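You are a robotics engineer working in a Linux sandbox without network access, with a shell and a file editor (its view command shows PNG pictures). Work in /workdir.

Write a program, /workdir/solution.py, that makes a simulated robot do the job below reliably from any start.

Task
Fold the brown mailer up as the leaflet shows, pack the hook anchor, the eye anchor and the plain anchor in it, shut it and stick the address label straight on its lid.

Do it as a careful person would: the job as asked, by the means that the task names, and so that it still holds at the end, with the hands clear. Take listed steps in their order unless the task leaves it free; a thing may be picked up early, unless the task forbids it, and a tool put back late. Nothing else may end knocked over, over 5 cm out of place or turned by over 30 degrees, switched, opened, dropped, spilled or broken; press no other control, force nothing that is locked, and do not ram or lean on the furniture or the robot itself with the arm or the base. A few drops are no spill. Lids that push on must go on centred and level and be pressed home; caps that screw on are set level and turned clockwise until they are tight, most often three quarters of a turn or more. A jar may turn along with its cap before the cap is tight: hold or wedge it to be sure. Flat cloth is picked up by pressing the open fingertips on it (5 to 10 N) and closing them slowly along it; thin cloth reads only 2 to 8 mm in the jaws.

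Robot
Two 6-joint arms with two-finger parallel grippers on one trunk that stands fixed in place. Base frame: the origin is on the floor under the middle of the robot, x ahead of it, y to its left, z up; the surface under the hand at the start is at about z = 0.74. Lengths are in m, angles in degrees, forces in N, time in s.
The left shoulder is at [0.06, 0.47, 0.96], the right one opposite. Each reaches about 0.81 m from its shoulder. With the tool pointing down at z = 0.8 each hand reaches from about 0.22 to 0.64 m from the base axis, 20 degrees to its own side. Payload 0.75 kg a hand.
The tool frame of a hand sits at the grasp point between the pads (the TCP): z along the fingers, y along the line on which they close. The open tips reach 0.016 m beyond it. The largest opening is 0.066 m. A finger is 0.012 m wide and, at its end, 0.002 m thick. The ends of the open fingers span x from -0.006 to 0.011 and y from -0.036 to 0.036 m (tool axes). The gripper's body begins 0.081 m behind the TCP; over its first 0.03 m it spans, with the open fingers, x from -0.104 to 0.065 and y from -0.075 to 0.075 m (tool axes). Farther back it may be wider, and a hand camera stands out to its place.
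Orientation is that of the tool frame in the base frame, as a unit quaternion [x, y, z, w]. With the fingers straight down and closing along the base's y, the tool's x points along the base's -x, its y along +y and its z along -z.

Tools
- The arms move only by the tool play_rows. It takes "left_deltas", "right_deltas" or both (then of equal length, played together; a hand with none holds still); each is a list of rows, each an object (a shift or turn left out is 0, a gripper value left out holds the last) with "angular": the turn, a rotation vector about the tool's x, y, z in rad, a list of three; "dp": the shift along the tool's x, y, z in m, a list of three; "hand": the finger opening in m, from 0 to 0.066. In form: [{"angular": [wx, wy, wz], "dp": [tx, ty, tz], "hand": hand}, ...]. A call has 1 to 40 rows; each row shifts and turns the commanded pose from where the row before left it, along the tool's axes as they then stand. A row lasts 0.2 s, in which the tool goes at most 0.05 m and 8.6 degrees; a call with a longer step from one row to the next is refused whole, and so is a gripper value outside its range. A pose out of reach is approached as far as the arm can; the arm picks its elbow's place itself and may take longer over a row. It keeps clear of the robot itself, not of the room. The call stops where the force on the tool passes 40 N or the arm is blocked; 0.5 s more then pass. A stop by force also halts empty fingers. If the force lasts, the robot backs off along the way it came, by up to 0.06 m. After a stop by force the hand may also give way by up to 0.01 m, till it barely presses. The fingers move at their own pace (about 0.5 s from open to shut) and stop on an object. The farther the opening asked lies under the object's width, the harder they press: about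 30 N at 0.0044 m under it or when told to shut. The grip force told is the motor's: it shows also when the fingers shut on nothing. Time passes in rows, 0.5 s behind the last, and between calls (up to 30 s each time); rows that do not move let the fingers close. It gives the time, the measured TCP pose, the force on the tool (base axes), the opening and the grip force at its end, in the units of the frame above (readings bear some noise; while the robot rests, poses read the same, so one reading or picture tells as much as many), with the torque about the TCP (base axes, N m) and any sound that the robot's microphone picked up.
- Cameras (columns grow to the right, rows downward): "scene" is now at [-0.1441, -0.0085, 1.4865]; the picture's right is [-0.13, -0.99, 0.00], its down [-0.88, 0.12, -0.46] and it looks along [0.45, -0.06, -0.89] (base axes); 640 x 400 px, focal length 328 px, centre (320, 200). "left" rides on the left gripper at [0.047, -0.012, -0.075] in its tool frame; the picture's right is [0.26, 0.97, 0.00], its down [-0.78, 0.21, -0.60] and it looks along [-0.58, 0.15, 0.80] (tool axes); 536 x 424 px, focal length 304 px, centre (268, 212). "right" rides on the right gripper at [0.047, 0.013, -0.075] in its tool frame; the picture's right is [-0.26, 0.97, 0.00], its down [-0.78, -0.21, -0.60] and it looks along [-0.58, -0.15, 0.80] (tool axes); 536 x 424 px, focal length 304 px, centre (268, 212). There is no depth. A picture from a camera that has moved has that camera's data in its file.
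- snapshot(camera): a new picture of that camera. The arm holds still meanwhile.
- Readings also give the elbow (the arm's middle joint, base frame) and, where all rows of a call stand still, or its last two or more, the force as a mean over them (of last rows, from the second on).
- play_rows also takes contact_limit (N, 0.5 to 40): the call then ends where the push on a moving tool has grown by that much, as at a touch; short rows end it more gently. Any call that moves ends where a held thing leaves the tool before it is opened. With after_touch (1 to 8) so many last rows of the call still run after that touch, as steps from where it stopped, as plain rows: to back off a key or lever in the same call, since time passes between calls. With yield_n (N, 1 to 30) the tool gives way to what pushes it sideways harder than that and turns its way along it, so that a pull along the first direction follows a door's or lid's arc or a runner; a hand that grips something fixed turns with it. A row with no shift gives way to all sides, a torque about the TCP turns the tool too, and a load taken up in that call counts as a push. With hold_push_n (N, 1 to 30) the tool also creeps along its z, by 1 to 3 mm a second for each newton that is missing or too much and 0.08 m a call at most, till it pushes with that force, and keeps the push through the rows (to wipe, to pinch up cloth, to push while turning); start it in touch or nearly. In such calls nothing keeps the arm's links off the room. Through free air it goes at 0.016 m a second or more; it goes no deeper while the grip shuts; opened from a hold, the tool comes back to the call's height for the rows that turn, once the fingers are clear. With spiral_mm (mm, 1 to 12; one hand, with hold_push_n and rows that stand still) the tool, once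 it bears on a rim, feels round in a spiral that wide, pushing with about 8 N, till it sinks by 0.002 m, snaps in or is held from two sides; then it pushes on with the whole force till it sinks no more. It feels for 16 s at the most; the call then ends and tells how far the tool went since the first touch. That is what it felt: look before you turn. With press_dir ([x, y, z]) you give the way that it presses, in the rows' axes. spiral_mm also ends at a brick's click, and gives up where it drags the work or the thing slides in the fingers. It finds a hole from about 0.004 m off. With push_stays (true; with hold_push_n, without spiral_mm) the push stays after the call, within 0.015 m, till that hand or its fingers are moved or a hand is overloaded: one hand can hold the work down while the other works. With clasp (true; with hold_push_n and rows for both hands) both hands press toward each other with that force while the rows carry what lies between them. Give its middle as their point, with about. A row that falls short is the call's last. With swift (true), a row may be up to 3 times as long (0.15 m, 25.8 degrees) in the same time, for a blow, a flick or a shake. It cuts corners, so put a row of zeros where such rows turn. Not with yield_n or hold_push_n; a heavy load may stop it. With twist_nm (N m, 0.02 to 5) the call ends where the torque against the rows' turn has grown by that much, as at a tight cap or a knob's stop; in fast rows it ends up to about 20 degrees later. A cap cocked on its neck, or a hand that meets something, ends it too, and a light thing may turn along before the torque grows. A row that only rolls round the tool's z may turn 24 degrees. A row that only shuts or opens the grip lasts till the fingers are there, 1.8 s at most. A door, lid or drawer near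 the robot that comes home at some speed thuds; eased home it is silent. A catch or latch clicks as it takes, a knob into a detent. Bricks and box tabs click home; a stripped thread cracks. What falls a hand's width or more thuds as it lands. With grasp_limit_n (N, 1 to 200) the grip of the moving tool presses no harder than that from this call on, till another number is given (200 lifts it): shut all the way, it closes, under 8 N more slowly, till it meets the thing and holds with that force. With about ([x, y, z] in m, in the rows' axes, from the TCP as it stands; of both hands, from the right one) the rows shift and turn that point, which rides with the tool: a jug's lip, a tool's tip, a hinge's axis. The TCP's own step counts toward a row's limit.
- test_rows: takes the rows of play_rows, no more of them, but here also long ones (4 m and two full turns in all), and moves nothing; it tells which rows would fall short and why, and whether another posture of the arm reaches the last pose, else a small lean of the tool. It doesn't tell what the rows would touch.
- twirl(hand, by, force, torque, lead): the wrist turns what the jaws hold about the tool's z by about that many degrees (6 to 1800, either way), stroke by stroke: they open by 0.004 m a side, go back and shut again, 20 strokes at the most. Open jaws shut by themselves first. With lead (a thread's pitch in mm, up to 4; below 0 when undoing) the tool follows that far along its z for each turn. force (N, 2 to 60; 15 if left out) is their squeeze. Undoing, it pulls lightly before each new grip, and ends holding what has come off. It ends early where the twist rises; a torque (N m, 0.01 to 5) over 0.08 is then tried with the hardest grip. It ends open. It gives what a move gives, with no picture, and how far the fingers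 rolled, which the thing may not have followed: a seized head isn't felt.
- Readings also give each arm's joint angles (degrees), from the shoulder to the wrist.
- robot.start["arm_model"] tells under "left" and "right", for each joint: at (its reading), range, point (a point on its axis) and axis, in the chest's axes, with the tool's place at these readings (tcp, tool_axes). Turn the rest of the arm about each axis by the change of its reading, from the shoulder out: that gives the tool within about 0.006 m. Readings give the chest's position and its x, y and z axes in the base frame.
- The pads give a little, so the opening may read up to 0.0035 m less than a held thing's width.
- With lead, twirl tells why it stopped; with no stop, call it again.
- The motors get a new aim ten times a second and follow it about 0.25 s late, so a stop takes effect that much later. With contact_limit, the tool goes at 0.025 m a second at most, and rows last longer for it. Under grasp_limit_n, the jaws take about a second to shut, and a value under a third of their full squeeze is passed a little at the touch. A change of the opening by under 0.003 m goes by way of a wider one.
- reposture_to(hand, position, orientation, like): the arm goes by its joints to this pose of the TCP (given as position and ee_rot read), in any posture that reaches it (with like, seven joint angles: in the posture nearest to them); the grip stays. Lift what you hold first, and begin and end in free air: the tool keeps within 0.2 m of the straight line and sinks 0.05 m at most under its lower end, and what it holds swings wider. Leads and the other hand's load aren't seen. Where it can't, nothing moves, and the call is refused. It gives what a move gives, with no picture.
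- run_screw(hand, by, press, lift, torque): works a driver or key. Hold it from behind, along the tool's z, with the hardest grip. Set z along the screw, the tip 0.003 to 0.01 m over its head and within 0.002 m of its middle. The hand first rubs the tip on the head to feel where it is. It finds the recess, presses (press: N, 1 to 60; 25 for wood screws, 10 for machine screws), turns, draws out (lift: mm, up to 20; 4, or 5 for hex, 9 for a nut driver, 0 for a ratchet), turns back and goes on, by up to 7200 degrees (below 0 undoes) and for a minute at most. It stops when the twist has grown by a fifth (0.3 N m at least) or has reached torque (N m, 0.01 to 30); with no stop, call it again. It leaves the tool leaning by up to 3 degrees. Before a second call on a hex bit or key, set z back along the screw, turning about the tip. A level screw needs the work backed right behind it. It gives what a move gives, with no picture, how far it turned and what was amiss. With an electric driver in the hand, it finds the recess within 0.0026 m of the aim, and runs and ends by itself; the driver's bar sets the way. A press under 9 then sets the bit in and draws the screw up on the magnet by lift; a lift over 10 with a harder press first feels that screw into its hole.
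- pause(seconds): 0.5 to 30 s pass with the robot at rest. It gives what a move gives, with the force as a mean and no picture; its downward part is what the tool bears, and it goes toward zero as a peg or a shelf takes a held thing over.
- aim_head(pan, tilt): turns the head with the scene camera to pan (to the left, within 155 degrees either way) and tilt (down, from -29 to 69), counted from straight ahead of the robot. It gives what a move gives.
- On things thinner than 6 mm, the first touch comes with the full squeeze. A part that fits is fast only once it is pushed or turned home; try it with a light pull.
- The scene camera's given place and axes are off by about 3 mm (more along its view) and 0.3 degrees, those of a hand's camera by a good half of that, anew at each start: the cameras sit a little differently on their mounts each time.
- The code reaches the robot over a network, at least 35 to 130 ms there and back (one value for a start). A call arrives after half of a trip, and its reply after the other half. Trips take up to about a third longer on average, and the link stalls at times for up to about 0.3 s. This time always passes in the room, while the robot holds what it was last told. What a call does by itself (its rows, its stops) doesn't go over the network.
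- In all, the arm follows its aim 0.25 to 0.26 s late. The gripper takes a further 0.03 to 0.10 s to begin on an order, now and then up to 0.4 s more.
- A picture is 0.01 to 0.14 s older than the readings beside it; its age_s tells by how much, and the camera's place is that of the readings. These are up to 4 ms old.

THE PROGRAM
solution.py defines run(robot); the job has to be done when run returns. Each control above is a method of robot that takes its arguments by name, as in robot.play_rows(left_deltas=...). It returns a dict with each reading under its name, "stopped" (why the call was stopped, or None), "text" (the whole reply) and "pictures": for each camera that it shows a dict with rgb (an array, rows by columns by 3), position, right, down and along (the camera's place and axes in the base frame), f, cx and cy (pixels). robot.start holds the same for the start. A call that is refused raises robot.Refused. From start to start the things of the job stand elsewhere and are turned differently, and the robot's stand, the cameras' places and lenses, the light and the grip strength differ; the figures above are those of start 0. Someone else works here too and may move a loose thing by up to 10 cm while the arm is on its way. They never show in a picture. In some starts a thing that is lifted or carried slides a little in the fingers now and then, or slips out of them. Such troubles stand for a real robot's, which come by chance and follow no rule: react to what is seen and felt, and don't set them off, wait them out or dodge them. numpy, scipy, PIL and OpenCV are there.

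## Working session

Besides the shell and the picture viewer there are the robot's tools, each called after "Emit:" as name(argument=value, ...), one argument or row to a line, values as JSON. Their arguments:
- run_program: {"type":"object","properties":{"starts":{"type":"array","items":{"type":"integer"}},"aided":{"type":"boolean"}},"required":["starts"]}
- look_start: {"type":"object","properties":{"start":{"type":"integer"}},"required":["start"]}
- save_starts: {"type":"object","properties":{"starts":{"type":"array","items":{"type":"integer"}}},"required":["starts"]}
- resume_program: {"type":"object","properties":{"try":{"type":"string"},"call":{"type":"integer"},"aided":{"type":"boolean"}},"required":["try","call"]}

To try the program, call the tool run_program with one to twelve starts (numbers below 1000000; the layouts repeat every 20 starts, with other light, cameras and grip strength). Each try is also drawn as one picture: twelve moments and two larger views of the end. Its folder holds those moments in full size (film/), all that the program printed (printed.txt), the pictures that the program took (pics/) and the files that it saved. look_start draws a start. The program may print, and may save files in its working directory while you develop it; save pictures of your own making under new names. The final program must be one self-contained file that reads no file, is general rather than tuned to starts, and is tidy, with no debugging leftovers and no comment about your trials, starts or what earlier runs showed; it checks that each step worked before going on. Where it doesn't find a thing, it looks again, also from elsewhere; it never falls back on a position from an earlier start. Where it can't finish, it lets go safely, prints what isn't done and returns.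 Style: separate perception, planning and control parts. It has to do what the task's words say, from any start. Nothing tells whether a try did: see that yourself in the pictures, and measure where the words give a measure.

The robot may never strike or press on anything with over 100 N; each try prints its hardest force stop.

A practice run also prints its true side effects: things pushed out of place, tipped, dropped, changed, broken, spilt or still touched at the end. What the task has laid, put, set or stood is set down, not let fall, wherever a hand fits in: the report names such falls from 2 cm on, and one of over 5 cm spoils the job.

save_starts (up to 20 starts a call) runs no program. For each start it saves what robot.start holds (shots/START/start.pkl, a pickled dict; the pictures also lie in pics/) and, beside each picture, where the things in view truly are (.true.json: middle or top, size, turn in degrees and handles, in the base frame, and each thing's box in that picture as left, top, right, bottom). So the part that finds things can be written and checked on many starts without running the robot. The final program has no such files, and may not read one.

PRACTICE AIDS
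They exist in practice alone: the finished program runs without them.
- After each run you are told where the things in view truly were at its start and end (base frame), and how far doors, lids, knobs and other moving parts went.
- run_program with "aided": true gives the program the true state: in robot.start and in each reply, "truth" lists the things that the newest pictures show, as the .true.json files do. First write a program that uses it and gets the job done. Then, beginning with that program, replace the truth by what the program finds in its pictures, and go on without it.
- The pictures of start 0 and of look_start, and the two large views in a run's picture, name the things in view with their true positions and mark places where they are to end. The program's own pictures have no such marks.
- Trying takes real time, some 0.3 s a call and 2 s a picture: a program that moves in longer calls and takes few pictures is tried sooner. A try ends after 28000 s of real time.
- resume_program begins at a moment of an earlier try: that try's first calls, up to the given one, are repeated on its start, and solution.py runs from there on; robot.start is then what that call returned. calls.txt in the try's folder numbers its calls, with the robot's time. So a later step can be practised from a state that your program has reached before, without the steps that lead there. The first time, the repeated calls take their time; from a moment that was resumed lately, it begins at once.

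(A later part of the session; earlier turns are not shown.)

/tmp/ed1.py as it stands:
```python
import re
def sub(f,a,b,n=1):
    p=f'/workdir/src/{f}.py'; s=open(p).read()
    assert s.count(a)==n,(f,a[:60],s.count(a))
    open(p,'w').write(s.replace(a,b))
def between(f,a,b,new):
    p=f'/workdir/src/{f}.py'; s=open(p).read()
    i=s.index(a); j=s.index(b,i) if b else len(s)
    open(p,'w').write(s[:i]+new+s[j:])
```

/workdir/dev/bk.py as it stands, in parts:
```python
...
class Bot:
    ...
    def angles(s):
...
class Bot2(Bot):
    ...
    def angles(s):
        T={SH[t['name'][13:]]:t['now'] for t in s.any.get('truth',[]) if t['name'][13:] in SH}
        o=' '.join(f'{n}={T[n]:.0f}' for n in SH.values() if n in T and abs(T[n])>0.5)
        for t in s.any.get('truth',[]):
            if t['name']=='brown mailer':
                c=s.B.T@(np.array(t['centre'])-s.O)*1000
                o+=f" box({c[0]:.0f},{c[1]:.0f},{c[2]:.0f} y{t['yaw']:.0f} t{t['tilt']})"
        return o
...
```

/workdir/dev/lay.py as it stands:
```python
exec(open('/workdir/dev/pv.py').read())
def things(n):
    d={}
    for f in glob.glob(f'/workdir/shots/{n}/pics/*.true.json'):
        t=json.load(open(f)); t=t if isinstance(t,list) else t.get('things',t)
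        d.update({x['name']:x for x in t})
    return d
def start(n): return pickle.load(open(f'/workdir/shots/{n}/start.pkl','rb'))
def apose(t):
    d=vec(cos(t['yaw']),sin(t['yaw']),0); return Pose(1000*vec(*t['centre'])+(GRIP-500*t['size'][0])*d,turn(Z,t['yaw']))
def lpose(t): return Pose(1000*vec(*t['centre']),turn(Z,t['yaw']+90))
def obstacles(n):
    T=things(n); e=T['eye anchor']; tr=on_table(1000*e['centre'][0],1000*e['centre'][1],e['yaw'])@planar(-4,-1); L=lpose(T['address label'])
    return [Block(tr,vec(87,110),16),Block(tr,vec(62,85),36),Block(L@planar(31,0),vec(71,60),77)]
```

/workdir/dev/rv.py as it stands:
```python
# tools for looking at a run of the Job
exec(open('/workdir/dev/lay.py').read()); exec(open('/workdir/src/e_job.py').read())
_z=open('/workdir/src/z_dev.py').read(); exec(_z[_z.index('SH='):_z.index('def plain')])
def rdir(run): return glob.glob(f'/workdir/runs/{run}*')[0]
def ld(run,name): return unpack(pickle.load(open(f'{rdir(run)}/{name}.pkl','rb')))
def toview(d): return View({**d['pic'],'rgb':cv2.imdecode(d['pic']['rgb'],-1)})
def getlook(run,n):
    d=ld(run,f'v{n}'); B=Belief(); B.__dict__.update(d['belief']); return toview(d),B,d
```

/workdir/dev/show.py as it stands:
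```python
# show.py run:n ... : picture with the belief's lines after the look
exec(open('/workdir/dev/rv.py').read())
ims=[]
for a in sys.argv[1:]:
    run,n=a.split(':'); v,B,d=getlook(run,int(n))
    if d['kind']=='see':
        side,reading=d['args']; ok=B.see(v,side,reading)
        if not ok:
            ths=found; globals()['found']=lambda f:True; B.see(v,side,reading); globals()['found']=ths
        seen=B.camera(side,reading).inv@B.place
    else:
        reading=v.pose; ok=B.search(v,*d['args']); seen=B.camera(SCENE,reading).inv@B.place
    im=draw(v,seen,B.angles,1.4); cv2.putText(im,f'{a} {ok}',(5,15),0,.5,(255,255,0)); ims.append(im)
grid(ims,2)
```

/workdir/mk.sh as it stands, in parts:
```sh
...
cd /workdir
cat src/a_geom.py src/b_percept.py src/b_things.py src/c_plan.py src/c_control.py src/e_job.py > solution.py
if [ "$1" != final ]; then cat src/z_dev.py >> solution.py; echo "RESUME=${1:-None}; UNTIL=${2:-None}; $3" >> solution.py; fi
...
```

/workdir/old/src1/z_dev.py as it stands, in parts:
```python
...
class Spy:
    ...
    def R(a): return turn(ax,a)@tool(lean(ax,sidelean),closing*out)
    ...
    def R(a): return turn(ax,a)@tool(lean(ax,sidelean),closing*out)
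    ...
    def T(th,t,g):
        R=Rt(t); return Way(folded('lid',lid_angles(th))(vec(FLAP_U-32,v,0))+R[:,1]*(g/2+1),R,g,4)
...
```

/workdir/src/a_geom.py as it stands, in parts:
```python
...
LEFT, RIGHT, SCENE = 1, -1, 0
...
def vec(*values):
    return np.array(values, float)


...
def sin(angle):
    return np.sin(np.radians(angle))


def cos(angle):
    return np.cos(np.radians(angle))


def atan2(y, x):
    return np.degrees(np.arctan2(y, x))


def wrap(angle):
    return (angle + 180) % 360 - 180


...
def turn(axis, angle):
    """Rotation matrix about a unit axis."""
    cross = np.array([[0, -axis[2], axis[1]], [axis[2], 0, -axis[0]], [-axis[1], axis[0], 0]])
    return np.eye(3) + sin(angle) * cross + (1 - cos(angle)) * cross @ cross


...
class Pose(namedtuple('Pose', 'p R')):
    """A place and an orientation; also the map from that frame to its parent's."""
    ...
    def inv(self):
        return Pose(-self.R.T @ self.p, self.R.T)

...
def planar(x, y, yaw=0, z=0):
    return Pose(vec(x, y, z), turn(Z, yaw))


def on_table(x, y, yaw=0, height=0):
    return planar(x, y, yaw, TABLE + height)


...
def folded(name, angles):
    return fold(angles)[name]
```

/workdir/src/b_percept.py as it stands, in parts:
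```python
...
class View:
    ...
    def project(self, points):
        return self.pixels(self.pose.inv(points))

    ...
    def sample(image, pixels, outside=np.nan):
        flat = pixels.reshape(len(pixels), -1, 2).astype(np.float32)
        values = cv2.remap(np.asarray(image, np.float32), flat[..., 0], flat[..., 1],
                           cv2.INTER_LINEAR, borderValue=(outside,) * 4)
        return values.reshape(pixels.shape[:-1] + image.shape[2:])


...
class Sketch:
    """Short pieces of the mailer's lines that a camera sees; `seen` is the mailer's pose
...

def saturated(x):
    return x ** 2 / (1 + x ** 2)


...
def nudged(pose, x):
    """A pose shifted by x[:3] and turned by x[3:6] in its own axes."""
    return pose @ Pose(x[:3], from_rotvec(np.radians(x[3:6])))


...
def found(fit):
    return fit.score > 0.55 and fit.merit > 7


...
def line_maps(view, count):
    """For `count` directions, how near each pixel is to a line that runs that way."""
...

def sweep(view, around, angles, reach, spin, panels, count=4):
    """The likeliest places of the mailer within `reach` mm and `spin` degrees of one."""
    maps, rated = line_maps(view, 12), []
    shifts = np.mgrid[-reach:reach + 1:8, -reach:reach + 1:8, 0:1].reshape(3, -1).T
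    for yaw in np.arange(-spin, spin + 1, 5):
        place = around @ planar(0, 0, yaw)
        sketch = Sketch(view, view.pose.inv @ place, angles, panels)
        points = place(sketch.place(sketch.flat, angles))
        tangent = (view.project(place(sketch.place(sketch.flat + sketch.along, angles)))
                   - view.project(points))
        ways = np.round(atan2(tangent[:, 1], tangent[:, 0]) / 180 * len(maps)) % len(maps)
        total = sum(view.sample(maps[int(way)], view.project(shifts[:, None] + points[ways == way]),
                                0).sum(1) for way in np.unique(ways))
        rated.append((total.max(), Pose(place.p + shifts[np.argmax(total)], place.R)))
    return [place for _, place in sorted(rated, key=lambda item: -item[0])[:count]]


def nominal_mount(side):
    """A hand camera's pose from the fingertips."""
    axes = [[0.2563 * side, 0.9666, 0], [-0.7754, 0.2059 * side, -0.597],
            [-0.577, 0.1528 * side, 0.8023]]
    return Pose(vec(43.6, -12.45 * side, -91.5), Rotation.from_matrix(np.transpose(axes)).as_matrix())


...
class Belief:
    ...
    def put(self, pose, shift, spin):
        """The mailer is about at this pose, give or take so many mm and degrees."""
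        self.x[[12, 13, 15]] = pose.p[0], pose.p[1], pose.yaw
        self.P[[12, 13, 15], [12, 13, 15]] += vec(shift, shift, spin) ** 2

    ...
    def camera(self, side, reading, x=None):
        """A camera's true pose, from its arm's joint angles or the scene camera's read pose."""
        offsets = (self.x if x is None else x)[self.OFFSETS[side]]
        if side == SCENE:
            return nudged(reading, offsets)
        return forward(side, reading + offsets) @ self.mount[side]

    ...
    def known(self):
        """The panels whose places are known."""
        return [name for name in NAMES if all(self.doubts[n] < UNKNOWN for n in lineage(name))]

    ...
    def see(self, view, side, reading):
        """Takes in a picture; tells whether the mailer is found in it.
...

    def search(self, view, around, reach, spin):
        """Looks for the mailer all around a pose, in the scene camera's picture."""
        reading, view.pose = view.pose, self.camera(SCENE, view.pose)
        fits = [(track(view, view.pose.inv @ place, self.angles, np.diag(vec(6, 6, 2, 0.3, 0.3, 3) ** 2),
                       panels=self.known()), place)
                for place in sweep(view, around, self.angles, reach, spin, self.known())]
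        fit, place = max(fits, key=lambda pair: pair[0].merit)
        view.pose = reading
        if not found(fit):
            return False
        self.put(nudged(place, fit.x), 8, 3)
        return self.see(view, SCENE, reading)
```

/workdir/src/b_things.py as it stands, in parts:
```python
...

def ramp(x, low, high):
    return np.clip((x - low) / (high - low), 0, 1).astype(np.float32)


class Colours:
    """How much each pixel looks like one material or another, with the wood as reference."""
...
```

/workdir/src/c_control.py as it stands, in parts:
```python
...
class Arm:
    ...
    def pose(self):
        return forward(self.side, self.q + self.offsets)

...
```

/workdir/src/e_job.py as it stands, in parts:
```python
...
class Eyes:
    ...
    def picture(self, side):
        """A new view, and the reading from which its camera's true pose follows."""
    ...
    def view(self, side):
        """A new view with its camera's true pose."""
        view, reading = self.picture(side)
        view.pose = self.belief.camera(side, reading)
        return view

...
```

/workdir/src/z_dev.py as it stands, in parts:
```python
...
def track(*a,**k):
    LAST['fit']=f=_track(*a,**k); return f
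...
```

```bash
cd /workdir; cp -r src old/src_064; cat > /tmp/e.py <<'EOF'
exec(open('/tmp/ed1.py').read())
between('b_percept','def sweep(','def nominal_mount','''def sweep(view, around, angles, reach, spin, panels, count=8):
    """The likeliest places of the mailer within `reach` mm and `spin` degrees of one."""
    maps, rated = line_maps(view, 12), []
    shifts = np.mgrid[-reach:reach + 1:6, -reach:reach + 1:6, 0:1].reshape(3, -1).T
    for yaw in np.arange(-spin, spin + 1, 5):
        place = around @ planar(0, 0, yaw)
        sketch = Sketch(view, view.pose.inv @ place, angles, panels)
        points = place(sketch.place(sketch.flat, angles))
        tangent = (view.project(place(sketch.place(sketch.flat + sketch.along, angles)))
                   - view.project(points))
        ways = np.round(atan2(tangent[:, 1], tangent[:, 0]) / 180 * len(maps)) % len(maps)
        total = sum(view.sample(maps[int(way)], view.project(shifts[:, None] + points[ways == way]),
                                0).sum(1) for way in np.unique(ways))
        rated += [(total[i], Pose(place.p + shifts[i], place.R)) for i in np.argsort(-total)[:30]]
    places = []
    for _, place in sorted(rated, key=lambda item: -item[0]):
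        if len(places) < count and all(
                np.linalg.norm(place.p - other.p) > 15 or abs(wrap(place.yaw - other.yaw)) > 7
                for other in places):
            places.append(place)
    return places


''')
between('b_percept','    def search(',None,'''    def search(self, view, around, reach, spin):
        """Looks for the mailer at a pose and all around it, in the scene camera's picture."""
        def settled(place):
            prior = np.diag(vec(6, 6, 2, 0.3, 0.3, 3) ** 2)
            fit = track(view, view.pose.inv @ place, self.angles, prior, panels=self.known())
            return fit, nudged(place, fit.x)

        reading, view.pose = view.pose, self.camera(SCENE, view.pose)
        fit, place = settled(around)
        if fit.score < 0.76:
            elsewhere = map(settled, sweep(view, around, self.angles, reach, spin, self.known()))
            fit, place = max([(fit._replace(merit=fit.merit + 3), place), *elsewhere],
                             key=lambda pair: pair[0].merit)
        view.pose = reading
        if not found(fit):
            return False
        self.put(place, 8, 3)
        return self.see(view, SCENE, reading)
''')
EOF
python3 /tmp/e.py; cat > dev/t_search.py <<'EOF'
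exec(open('/workdir/dev/rv.py').read())
import time
rng=np.random.default_rng(int(sys.argv[2])); bad=0; tot=0
for d_ in sorted(glob.glob(f'/workdir/runs/{sys.argv[1]}*'))[int(sys.argv[3])::2]:
    run=d_.split('/')[-1]; ns=[int(l.split()[0]) for l in open(d_+'/printed.txt') if ' search ' in l[:14]]
    for n in (ns[-9:] if len(sys.argv)<5 else ns[1:-9:2]):
        v,B,d=getlook(run,n); t=d['T']['brown mailer']; T=on_table(1000*t['centre'][0],1000*t['centre'][1],t['yaw']+90)
        a=rng.uniform(0,360); r=rng.choice([0,30,60,100]); around=Pose(T.p+r*vec(cos(a),sin(a),0),T.R@turn(Z,rng.uniform(-25,25)*(r>0)))
        B.x[[12,13,15]]=around.p[0],around.p[1],around.yaw
        t0=time.process_time(); ok=B.search(v,around,130,40); e=T.inv@B.place; tot+=1
        good=ok and np.linalg.norm(e.p[:2])<10
        if not good: bad+=1; print(run,n,r,ok,e.p.round(),round(e.yaw),f'{time.process_time()-t0:.1f}s',flush=True)
print(bad,tot,time.process_time())
EOF
export OMP_NUM_THREADS=1; (python3 dev/t_search.py 064 1 0 > /tmp/s0.txt 2>&1 &); python3 dev/t_search.py 064 2 1; sleep 15; cat /tmp/s0.txt
```

```text
064_start106 407 100 True [-39.  -3.   1.] 1 4.3s
064_start111 354 60 True [-40.  -4.   1.] -1 4.3s
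064_start111 379 30 True [-40.  -3.   1.] -1 4.7s
064_start111 394 60 True [-40.  -1.   1.] 0 4.6s
064_start117 433 0 True [-11.  -0.   1.] 0 4.2s
064_start125 412 100 True [-39.   1.   0.] -2 4.4s
6 54 195.989560551
064_start101 375 100 True [-10.  -3.  -0.] 0 4.4s
064_start101 400 0 True [-11.  -2.  -0.] 1 4.1s
064_start101 413 0 True [-12.  -2.  -0.] 1 4.4s
064_start110 425 100 True [-29.  -2.  -0.] -1 4.3s
064_start112 359 30 True [-20.   0.   2.] -1 3.7s
064_start115 382 0 True [-40.   2.  -0.] 1 4.2s
064_start115 420 100 True [-44.   2.  -0.] 0 4.0s
7 54 184.891009869
```

```bash
cd /workdir; for s in 101 106 111 115 117; do echo $s; grep -E 'search|^##' runs/064_start$s/printed.txt | tail -16 | cut -c1-110; done; python3 dev/show.py 064_start115:382 064_start101:400 064_start111:354 064_start106:407
```

```text
101
## 303 pack the plain anchor t=906
307 search ok 0.89/86 err(-5.4,-2.0,-0.2,0.7) at(393,-25,-1) 4s
## 326 bend the wings t=955
330 search ok 0.88/87 err(-6.1,-2.0,-0.3,-0.2) at(393,-25,0) 4s
## 339 bend the flap t=991
341 search ok 0.83/81 err(-5.4,-1.9,-0.0,-0.2) at(395,-25,-1) 4s
## 348 square the wings t=1023
350 search ok 0.87/78 err(-5.3,-1.5,-0.2,-0.3) at(397,-26,-1) 4s
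## 358 shut the lid t=1053
360 search ok 0.84/79 err(-5.3,-1.8,-0.3,-0.4) at(400,-26,-2) lw107/99 3s
## 371 stick the label on t=1101
375 search ok 0.73/56 err(-9.4,-3.2,-0.3,0.2) at(404,-27,-3) rw90/98 3s
## 396 smooth the label t=1155
400 search ok 0.74/56 3s
## 411 have the label straight t=1219
413 search ok 0.71/55 3s
106
## 311 pack the plain anchor t=873
315 search ok 0.84/72 err(-4.6,-0.4,0.6,0.0) at(397,-26,0) 3s
## 334 bend the wings t=922
338 search ok 0.84/72 err(-4.4,-0.7,0.6,0.1) at(397,-26,0) 4s
## 347 bend the flap t=958
349 search ok 0.84/65 err(-4.4,-0.2,0.9,-0.9) at(400,-25,0) 4s
## 356 square the wings t=990
358 search ok 0.77/64 err(-5.4,-0.8,0.7,-0.1) at(401,-25,-1) 3s
## 366 shut the lid t=1019
368 search ok 0.74/66 err(-5.2,-2.6,0.8,-0.3) at(404,-24,-2) 4s
## 378 stick the label on t=1066
382 search ok 0.72/47 err(-8.6,-3.3,0.8,-0.2) at(407,-24,-4) Lt86/81 rw90/96 3s
## 403 smooth the label t=1121
407 search ok 0.72/47 Lt86/81 3s
## 418 have the label straight t=1184
420 search ok 0.71/47 Lt86/81 3s
111
## 290 pack the plain anchor t=834
292 search ok 0.87/87 err(-3.8,-0.7,1.2,0.1) at(397,-26,-1) Ri94/90 3s
## 311 bend the wings t=884
313 search ok 0.87/89 err(-3.9,-0.6,1.3,0.1) at(397,-26,-1) Ri94/90 3s
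## 322 bend the flap t=920
324 search ok 0.80/82 err(-3.9,-0.4,1.4,-0.2) at(399,-25,-1) Ri94/90 4s
## 331 square the wings t=952
333 search ok 0.83/78 err(-5.0,-0.7,1.3,-0.1) at(399,-26,-1) Ri94/90 4s
## 341 shut the lid t=982
343 search ok 0.76/73 err(-4.4,-0.5,1.3,0.0) at(402,-27,-1) Ri94/90 lw104/99 4s
## 352 stick the label on t=1027
354 search ok 0.68/56 err(-7.7,-2.7,1.3,-0.1) at(410,-30,2) rw90/98 3s
## 375 smooth the label t=1082
379 search ok 0.63/56 3s
## 390 have the label straight t=1146
394 search ok 0.69/56 3s
115
## 310 pack the plain anchor t=893
314 search ok 0.87/79 err(-2.6,1.8,-0.1,-0.3) at(396,-27,0) 3s
## 333 bend the wings t=942
335 search ok 0.90/79 err(-3.2,1.9,-0.1,-0.5) at(396,-27,0) 4s
## 344 bend the flap t=978
346 search ok 0.81/71 err(-3.7,1.3,-0.0,-0.5) at(398,-28,0) 4s
## 353 square the wings t=1010
357 search ok 0.82/70 err(-3.6,1.6,-0.1,-0.5) at(400,-28,-1) 3s
## 365 shut the lid t=1042
367 search ok 0.83/72 err(-4.9,1.7,-0.1,-0.2) at(403,-28,-2) 3s
## 378 stick the label on t=1090
382 search ok 0.69/49 err(-8.3,2.1,-0.2,-0.6) at(410,-29,-2) rw90/98 3s
## 403 smooth the label t=1144
407 search ok 0.72/49 3s
## 418 have the label straight t=1208
420 search ok 0.72/51 3s
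117
## 327 pack the plain anchor t=946
331 search ok 0.86/86 err(-2.2,0.5,1.3,-0.4) at(391,-26,0) Rt86/90 Ri94/89 4s
## 350 bend the wings t=995
354 search ok 0.89/86 err(-2.1,0.3,1.2,-0.2) at(391,-26,0) Rt86/90 Ri94/89 4s
## 363 bend the flap t=1030
365 search ok 0.82/79 err(-2.6,1.1,1.2,-0.1) at(392,-26,-1) Rt86/90 Ri94/89 lw62/58 4s
## 372 square the wings t=1062
374 search ok 0.81/77 err(-2.5,0.7,1.1,-0.0) at(392,-26,-1) Rt86/90 Ri94/89 4s
## 382 shut the lid t=1092
384 search ok 0.82/77 err(-3.4,1.6,1.0,-0.3) at(394,-25,-2) Rt86/90 Ri94/89 lw103/98 4s
## 393 stick the label on t=1137
395 search ok 0.72/57 err(-5.0,2.7,0.9,-1.1) at(394,-26,-2) Lt86/80 Rt86/90 Ri94/89 rw90/96 3s
## 416 smooth the label t=1190
420 search ok 0.70/56 Lt86/80 Rt86/90 Li94/100 Ri94/89 3s
## 431 have the label straight t=1252
433 search ok 0.72/57 Lt86/80 Rt86/90 Li94/100 Ri94/89 3s
```

View /workdir/v/a.png

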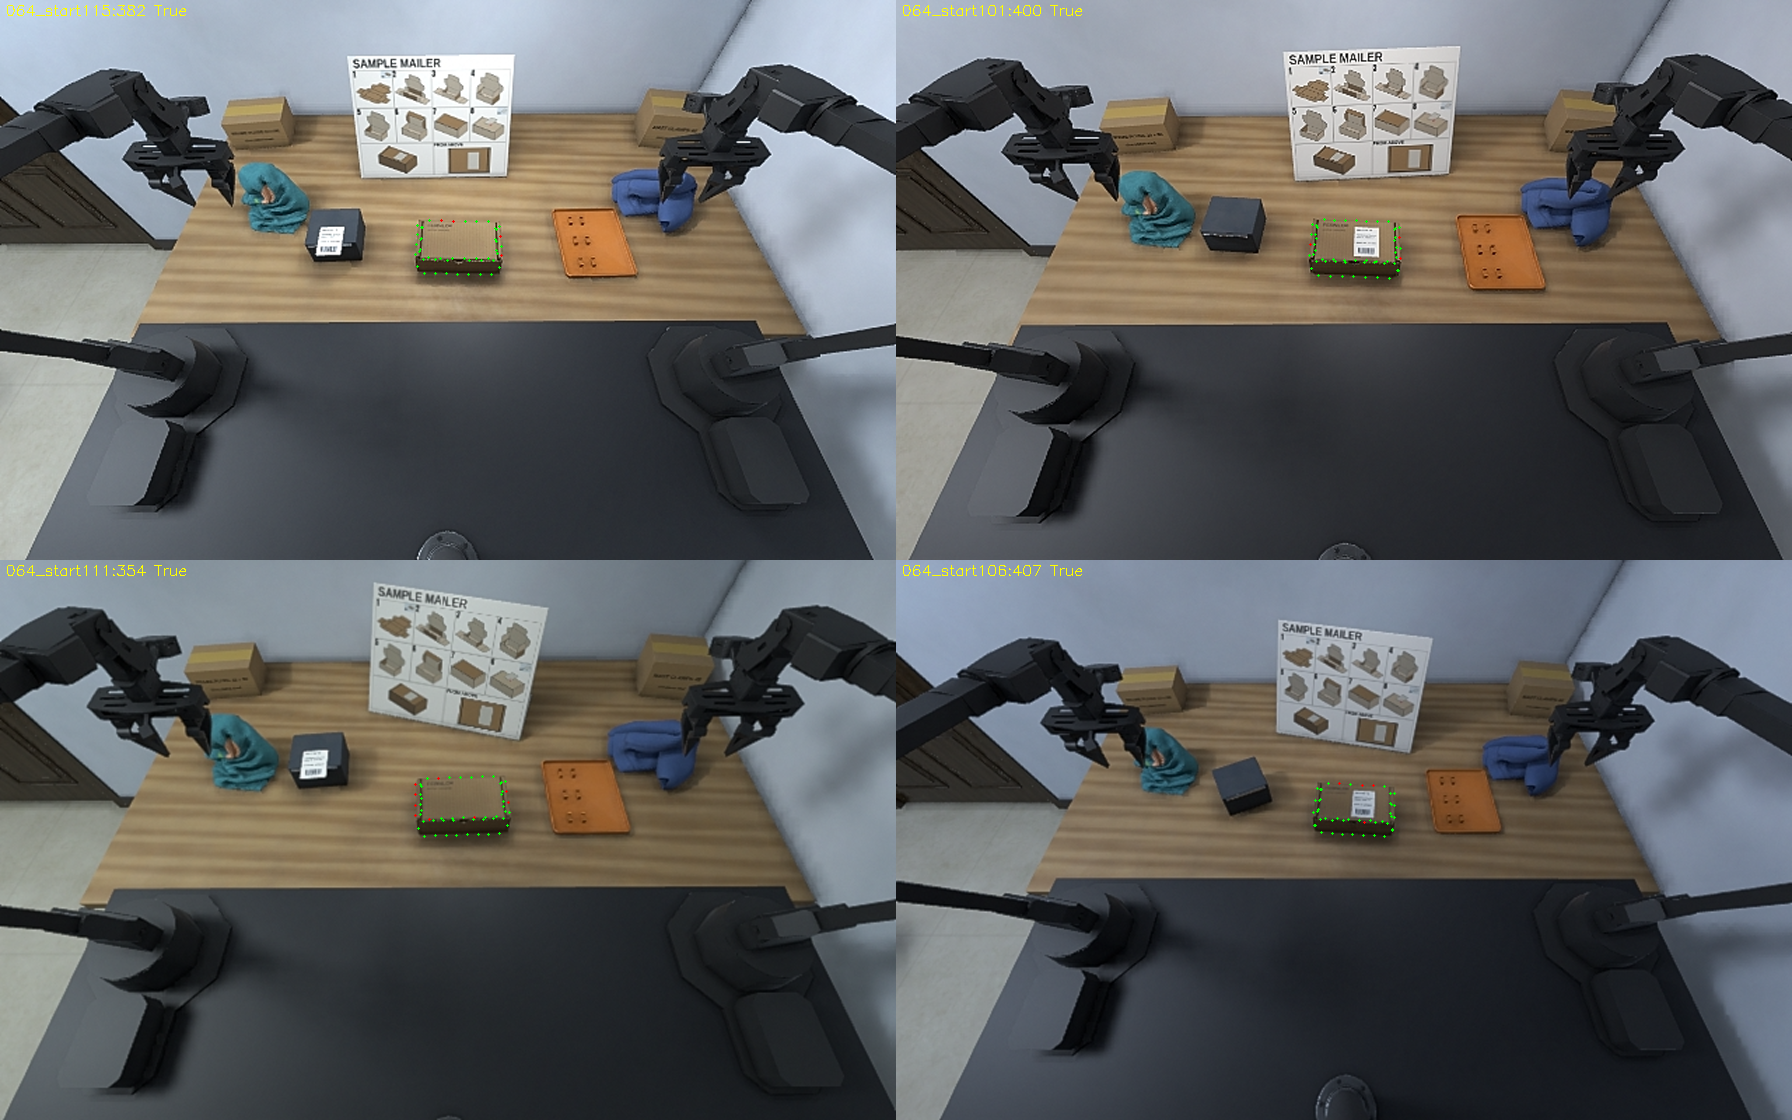

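```bash
cd /workdir; for s in 101 106 110 111 115 117 125; do echo $s; sed -n '/shut the lid/,$p' runs/064_start$s/printed.txt | grep -E '^[0-9]+ (right|left) ' | cut -c1-60 | tr '\n' '|'; echo; done; python3 dev/show.py 064_start111:351 064_start111:363 064_start101:404 064_start106:377 2>&1 | tail -1
```

```text
101
362 right ok 0.82/111 err(-5.5,-2.2,-0.3,-0.0) at(400,-26,-2|371 right ok 0.78/84 err(-7.6,-1.4,-0.3,1.4) at(404,-27,-3) |383 right ok 0.70/50 F90/86|395 right ok 0.73/48 F90/86|402 right ok 0.71/50 F90/86|415 right ok 0.73/48 F90/86|
106
370 right ok 0.70/97 err(-5.5,-3.0,0.8,-0.1) at(404,-24,-2)|378 right ok 0.79/84 err(-3.9,-1.3,0.8,-0.1) at(407,-24,-4) |390 right ok 0.72/49 F90/86 Lt86/81|402 right ok 0.72/49 F90/86 Lt86/81|409 right NO 0.41/48 F90/86 Lt86/81|409 right ok 0.69/65 F90/86 Lt86/81|422 right ok 0.74/48 F90/86 Lt86/81|
110
386 right ok 0.80/96 err(3.1,-3.7,-0.0,0.3) at(390,-20,-1) l|395 right ok 0.78/82 err(2.5,-0.6,-0.1,0.1) at(394,-21,-1) B|407 right ok 0.59/48|420 right ok 0.65/47|427 right ok 0.61/49|440 right ok 0.66/48|
111
345 right ok 0.78/103 err(-5.1,-0.2,1.3,0.2) at(402,-27,-1) |352 right ok 0.80/88 err(-4.6,1.2,1.3,-0.4) at(410,-30,2) B9|362 right ok 0.66/49 F90/86|374 right ok 0.69/51 F90/86|381 right ok 0.72/50 F90/86|396 right ok 0.71/50 F90/86|
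115
369 right ok 0.80/116 err(-5.4,1.2,-0.1,0.1) at(403,-28,-2) |378 right ok 0.75/91 err(-4.7,1.9,-0.2,0.1) at(410,-29,-2) B|390 right ok 0.64/50 F90/84|402 right ok 0.68/50 F90/84|409 right ok 0.69/49 F90/84|422 right NO 0.41/47 F90/84|422 right ok 0.65/65 F90/84|
117
386 right ok 0.73/107 err(-3.6,0.8,1.0,0.2) at(394,-25,-2) B|393 right ok 0.75/85 err(-1.0,3.4,0.9,-0.0) at(394,-26,-2) B|403 right ok 0.70/51 F90/86 Lt86/80 Rt86/90 Li94/100 Ri94/89|415 right ok 0.76/50 F90/86 Lt86/80 Rt86/90 Li94/100 Ri94/89|422 right ok 0.63/50 F90/86 Lt86/80 Rt86/90 Li94/100 Ri94/89|435 right ok 0.61/50 F90/86 Lt86/80 Rt86/90 Li94/100 Ri94/89|
125
363 right ok 0.72/106 err(0.4,-1.5,0.3,-0.2) at(393,-27,-2) |370 right ok 0.76/89 err(0.1,0.2,0.2,-0.4) at(408,-29,1) B91|380 right ok 0.68/51 F90/85|392 right ok 0.73/50 F90/85|399 right ok 0.71/50 F90/85|414 right NO 0.36/49 F90/85 rw90/98|414 right ok 0.69/69 F90/85 rw90/98|
FileNotFoundError: [Errno 2] No such file or directory: '/workdir/runs/064_start111/v351.pkl'
```

```bash
cd /workdir; python3 dev/show.py 064_start110:407 064_start115:422 064_start125:414 064_start111:352 2>&1 | tail -1; cat dev/lay.py | head -40
```

```text
exec(open('/workdir/dev/pv.py').read())
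def things(n):
    d={}
    for f in glob.glob(f'/workdir/shots/{n}/pics/*.true.json'):
        t=json.load(open(f)); t=t if isinstance(t,list) else t.get('things',t)
        d.update({x['name']:x for x in t})
    return d
def start(n): return pickle.load(open(f'/workdir/shots/{n}/start.pkl','rb'))
def apose(t):
    d=vec(cos(t['yaw']),sin(t['yaw']),0); return Pose(1000*vec(*t['centre'])+(GRIP-500*t['size'][0])*d,turn(Z,t['yaw']))
def lpose(t): return Pose(1000*vec(*t['centre']),turn(Z,t['yaw']+90))
def obstacles(n):
    T=things(n); e=T['eye anchor']; tr=on_table(1000*e['centre'][0],1000*e['centre'][1],e['yaw'])@planar(-4,-1); L=lpose(T['address label'])
    return [Block(tr,vec(87,110),16),Block(tr,vec(62,85),36),Block(L@planar(31,0),vec(71,60),77)]
```

View /workdir/v/a.png

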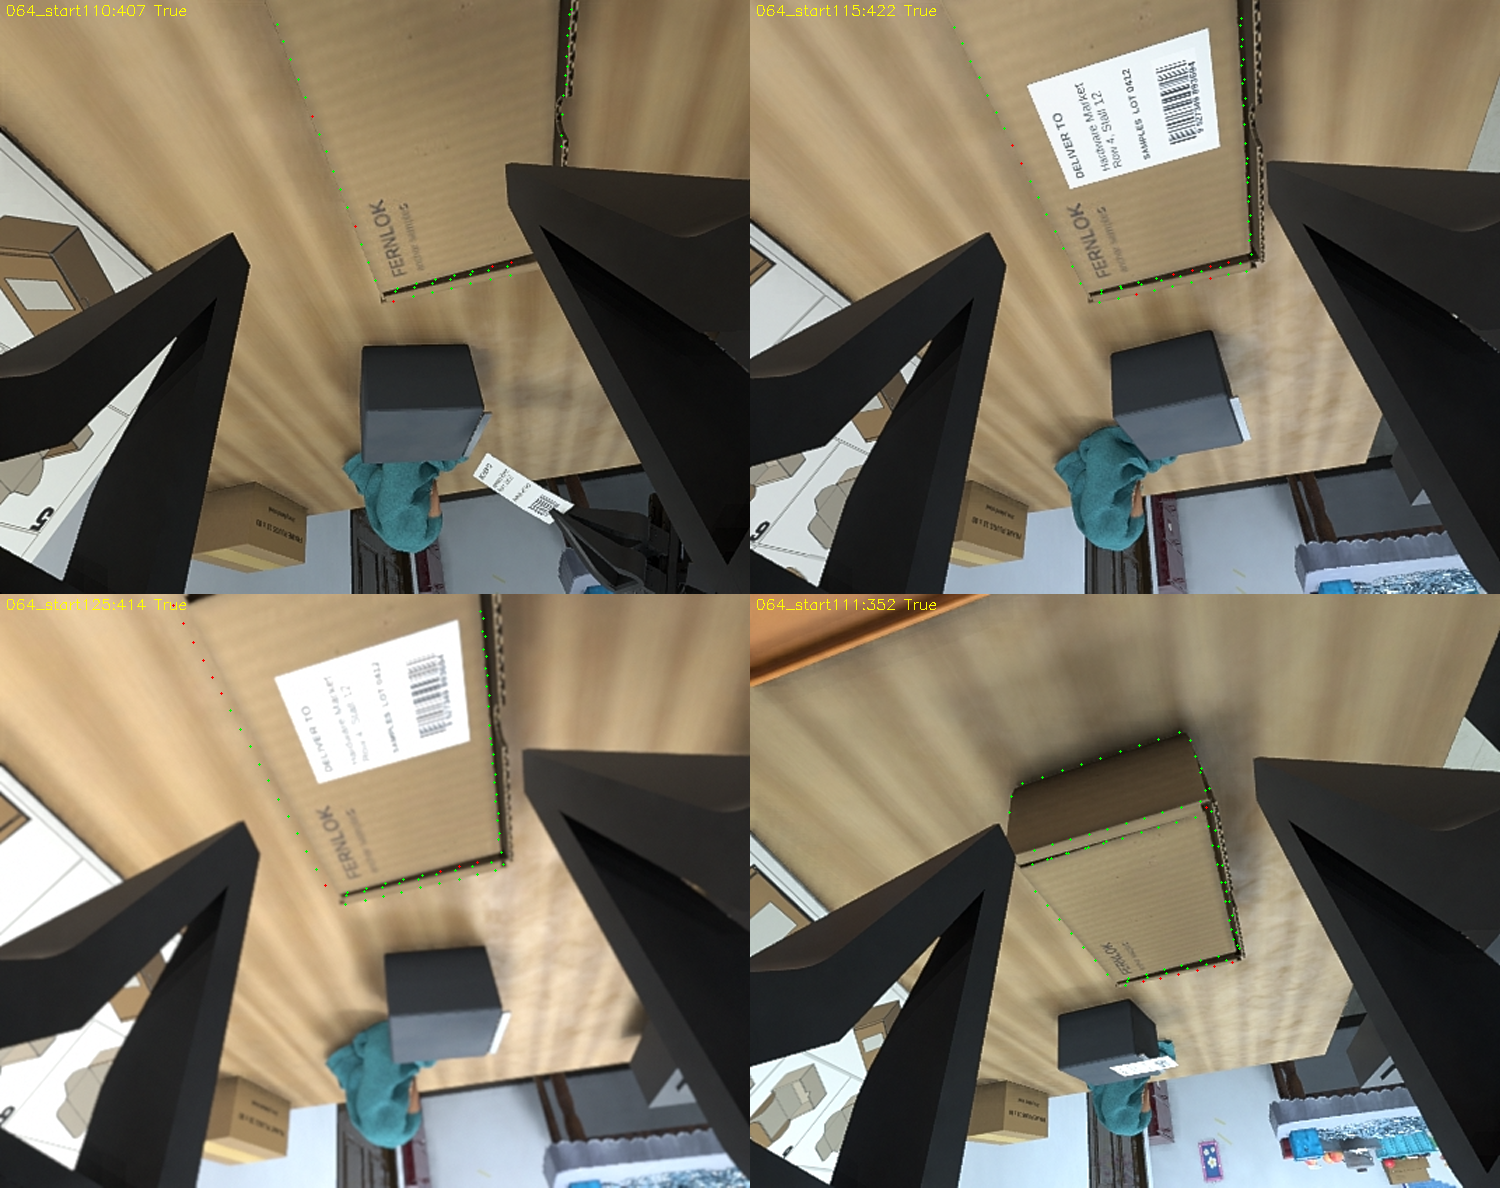

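```bash
cd /workdir; cat > /tmp/e.py <<'EOF'
exec(open('/tmp/ed1.py').read())
sub('b_percept','def nominal_mount','''def shade(view, place, angles):
    """0 to 1: how far the picture is dark card where the raised front wall would be."""
    spots = np.mgrid[-104:-62:8, -80:81:16, 0:1].reshape(3, -1).T
    pixels = view.project((place @ folded('front', angles))(spots))
    light, warmth = (view.sample(image, pixels, 0) for image in (view.light, view.warmth))
    dark = ramp(np.median(view.light[view.warmth > 0.3]) - light, 0.1, 0.5) * (warmth > 0.15)
    return dark.mean() if angles['front'] > 60 else 0


def nominal_mount''')
sub('b_things','''def ramp(x, low, high):
    return np.clip((x - low) / (high - low), 0, 1).astype(np.float32)


''','')
sub('b_percept','def saturated(x):','''def ramp(x, low, high):
    return np.clip((x - low) / (high - low), 0, 1).astype(np.float32)


def saturated(x):''')
between('b_percept','    def search(',None,'''    def search(self, view, around, reach, spin):
        """Looks for the mailer at a pose and all around it, in the scene camera's picture."""
        def settled(place, favour=0):
            prior = np.diag(vec(6, 6, 2, 0.3, 0.3, 3) ** 2)
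            fit = track(view, view.pose.inv @ place, self.angles, prior, panels=self.known())
            place = nudged(place, fit.x)
            return fit.merit + 15 * shade(view, place, self.angles) + favour, fit, place

        reading, view.pose = view.pose, self.camera(SCENE, view.pose)
        options = [settled(around, 4)]
        if options[0][1].score < 0.76:
            options += map(settled, sweep(view, around, self.angles, reach, spin, self.known()))
        _, fit, place = max(options, key=lambda option: option[0])
        view.pose = reading
        if not found(fit):
            return False
        self.put(place, 8, 3)
        return self.see(view, SCENE, reading)
''')
EOF
python3 /tmp/e.py; sed -i 's/np.linalg.norm(e.p\[:2\])<10/np.linalg.norm(e.p[:2])<14/' dev/t_search.py
export OMP_NUM_THREADS=1; (python3 dev/t_search.py 064 1 0 > /tmp/s0.txt 2>&1 &); python3 dev/t_search.py 064 2 1; sleep 15; cat /tmp/s0.txt
```

```text
064_start111 379 30 True [-40.  -3.   1.] -1 4.1s
064_start111 394 60 True [-40.  -1.   1.] 0 4.5s
2 54 176.020924291
064_start112 359 30 True [-20.   0.   2.] -1 2.3s
064_start115 420 100 True [-44.   2.  -0.] 0 2.7s
2 54 163.23896908
```

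```bash
cd /workdir; cat > dev/t_s2.py <<'EOF'
exec(open('/workdir/dev/rv.py').read())
for a in sys.argv[1:]:
    run,n=a.split(':'); v,B,d=getlook(run,int(n)); t=d['T']['brown mailer']; T=on_table(1000*t['centre'][0],1000*t['centre'][1],t['yaw']+90)
    v.pose=B.camera(SCENE,v.pose); print(a)
    for around in (T@planar(30,10,8),):
      for place in [T]+sweep(v,around,B.angles,130,40,B.known()):
        fit=track(v,v.pose.inv@place,B.angles,np.diag(vec(6,6,2,.3,.3,3)**2),panels=B.known()); p=nudged(place,fit.x)
        print('  ',(T.inv@place).p.round(),round((T.inv@place).yaw),'->',(T.inv@p).p.round(),round((T.inv@p).yaw),f'{fit.score:.2f} {fit.merit:.1f} {shade(v,p,B.angles):.2f}')
EOF
python3 dev/t_s2.py 064_start111:379 064_start115:420 064_start112:359
```

```text
064_start111:379
   [0. 0. 0.] 0 -> [-5. -2. -1.] -1 0.66 19.4 0.99
   [-5. -5.  0.] -2 -> [-6. -2. -1.] -1 0.67 20.5 0.99
   [-16.   2.   0.] 8 -> [-7.  0.  0.] 1 0.63 15.1 0.99
   [32. -0.  0.] 3 -> [37.  3. -0.] 3 0.53 12.5 0.02
   [-76.  -2.   0.] -2 -> [-75.   2.  -0.] -2 0.51 11.9 0.00
   [146.  -4.   0.] -2 -> [141.  -6.  -1.] -3 0.45 6.8 0.00
   [2. 1. 0.] 8 -> [-5.  1. -1.] 1 0.66 16.9 0.99
   [-41.  -4.   0.] -2 -> [-38.  -3.  -0.] -1 0.72 23.3 0.89
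   [-44. -93.   0.] -2 -> [-45. -96.  -1.] -5 0.61 18.4 0.45
064_start115:420
   [0. 0. 0.] 0 -> [-10.   2.  -1.] -1 0.71 19.0 1.00
   [-10.  -1.   0.] -2 -> [-11.   2.   0.] -1 0.68 18.8 1.00
   [-46.   3.   0.] -2 -> [-45.   3.  -1.] -1 0.72 21.2 0.92
   [2. 5. 0.] 8 -> [-7.  2. -0.] 4 0.66 16.1 0.97
   [-82.   2.   0.] -2 -> [-82.   2.   0.] 0 0.58 15.2 0.00
   [26. -0.  0.] -2 -> [27.  1. -0.] -2 0.59 13.8 0.05
   [-28.   4.   0.] 8 -> [-20.   3.   1.] 5 0.61 14.1 1.00
   [ 2. -1.  0.] -12 -> [-10.   3.  -1.] -4 0.69 14.2 0.98
   [38.  0.  0.] -12 -> [41. -4. -0.] -10 0.52 9.9 0.00
064_start112:359
   [0. 0. 0.] 0 -> [-2.  0.  0.] -1 0.66 15.8 1.00
   [37. -6.  0.] -7 -> [37. -7. -0.] -7 0.48 8.0 0.61
   [37. -6.  0.] 3 -> [42. -5.  0.] 3 0.57 10.3 0.56
   [ 7. -5.  0.] -7 -> [ 0. -1. -0.] -4 0.64 13.4 1.00
   [ 38. -97.   0.] 3 -> [ 40. -96.   0.] -2 0.41 3.4 0.44
   [ 152. -103.    0.] -2 -> [ 154. -104.    0.] 0 0.37 3.1 0.00
   [ 80. -99.   0.] -2 -> [ 84. -99.   1.] 1 0.38 3.1 0.02
   [150. -24.   0.] -2 -> [150. -25.   0.] -4 0.35 2.2 0.00
   [-17.  -4.   0.] -7 -> [-22.  -1.  -1.] -4 0.54 10.4 0.99
```

```bash
cd /workdir; sed -i 's/- light, 0.1, 0.5) \* (warmth > 0.15)/- light, 0.1, 1.5) * (warmth > 0.15)/; s/15 \* shade/25 * shade/' src/b_percept.py; python3 dev/t_s2.py 064_start111:379 064_start115:420 064_start112:359 064_start120:383 | cut -c1-80
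```

```text
064_start111:379
   [0. 0. 0.] 0 -> [-5. -2. -1.] -1 0.66 19.4 0.62
   [-5. -5.  0.] -2 -> [-6. -2. -1.] -1 0.67 20.5 0.62
   [-16.   2.   0.] 8 -> [-7.  0.  0.] 1 0.63 15.1 0.62
   [32. -0.  0.] 3 -> [37.  3. -0.] 3 0.53 12.5 0.00
   [-76.  -2.   0.] -2 -> [-75.   2.  -0.] -2 0.51 11.9 0.00
   [146.  -4.   0.] -2 -> [141.  -6.  -1.] -3 0.45 6.8 0.00
   [2. 1. 0.] 8 -> [-5.  1. -1.] 1 0.66 16.9 0.62
   [-41.  -4.   0.] -2 -> [-38.  -3.  -0.] -1 0.72 23.3 0.29
   [-44. -93.   0.] -2 -> [-45. -96.  -1.] -5 0.61 18.4 0.15
064_start115:420
   [0. 0. 0.] 0 -> [-10.   2.  -1.] -1 0.71 19.0 0.67
   [-10.  -1.   0.] -2 -> [-11.   2.   0.] -1 0.68 18.8 0.67
   [-46.   3.   0.] -2 -> [-45.   3.  -1.] -1 0.72 21.2 0.37
   [2. 5. 0.] 8 -> [-7.  2. -0.] 4 0.66 16.1 0.61
   [-82.   2.   0.] -2 -> [-82.   2.   0.] 0 0.58 15.2 0.00
   [26. -0.  0.] -2 -> [27.  1. -0.] -2 0.59 13.8 0.02
   [-28.   4.   0.] 8 -> [-20.   3.   1.] 5 0.61 14.1 0.66
   [ 2. -1.  0.] -12 -> [-10.   3.  -1.] -4 0.69 14.2 0.66
   [38.  0.  0.] -12 -> [41. -4. -0.] -10 0.52 9.9 0.00
064_start112:359
   [0. 0. 0.] 0 -> [-2.  0.  0.] -1 0.66 15.8 0.77
   [37. -6.  0.] -7 -> [37. -7. -0.] -7 0.48 8.0 0.52
   [37. -6.  0.] 3 -> [42. -5.  0.] 3 0.57 10.3 0.49
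   [ 7. -5.  0.] -7 -> [ 0. -1. -0.] -4 0.64 13.4 0.73
   [ 38. -97.   0.] 3 -> [ 40. -96.   0.] -2 0.41 3.4 0.30
   [ 152. -103.    0.] -2 -> [ 154. -104.    0.] 0 0.37 3.1 0.00
   [ 80. -99.   0.] -2 -> [ 84. -99.   1.] 1 0.38 3.1 0.01
   [150. -24.   0.] -2 -> [150. -25.   0.] -4 0.35 2.2 0.00
   [-17.  -4.   0.] -7 -> [-22.  -1.  -1.] -4 0.54 10.4 0.50
064_start120:383
   [0. 0. 0.] 0 -> [ 2. -2.  0.] 0 0.82 34.0 0.80
   [50. -6.  0.] -2 -> [60. -2.  1.] 0 0.56 15.7 0.44
   [ 2. -0.  0.] -2 -> [ 2. -2.  0.] -1 0.86 37.7 0.80
   [ 86. -11.   0.] 28 -> [ 86. -13.  -0.] 25 0.52 13.1 0.58
   [38.  6.  0.] -7 -> [ 8.  2. -3.] -3 0.66 10.1 0.75
   [50. -6.  0.] 8 -> [52. -5. -0.] 7 0.53 13.7 0.39
   [158.   8.   0.] -12 -> [167.  -6.   1.] -5 0.59 12.9 0.62
   [  40. -102.    0.] -2 -> [  46. -101.    0.] -6 0.47 8.8 0.18
   [ 160. -112.    0.] -12 -> [ 166. -111.    0.] -6 0.46 8.1 0.28
```

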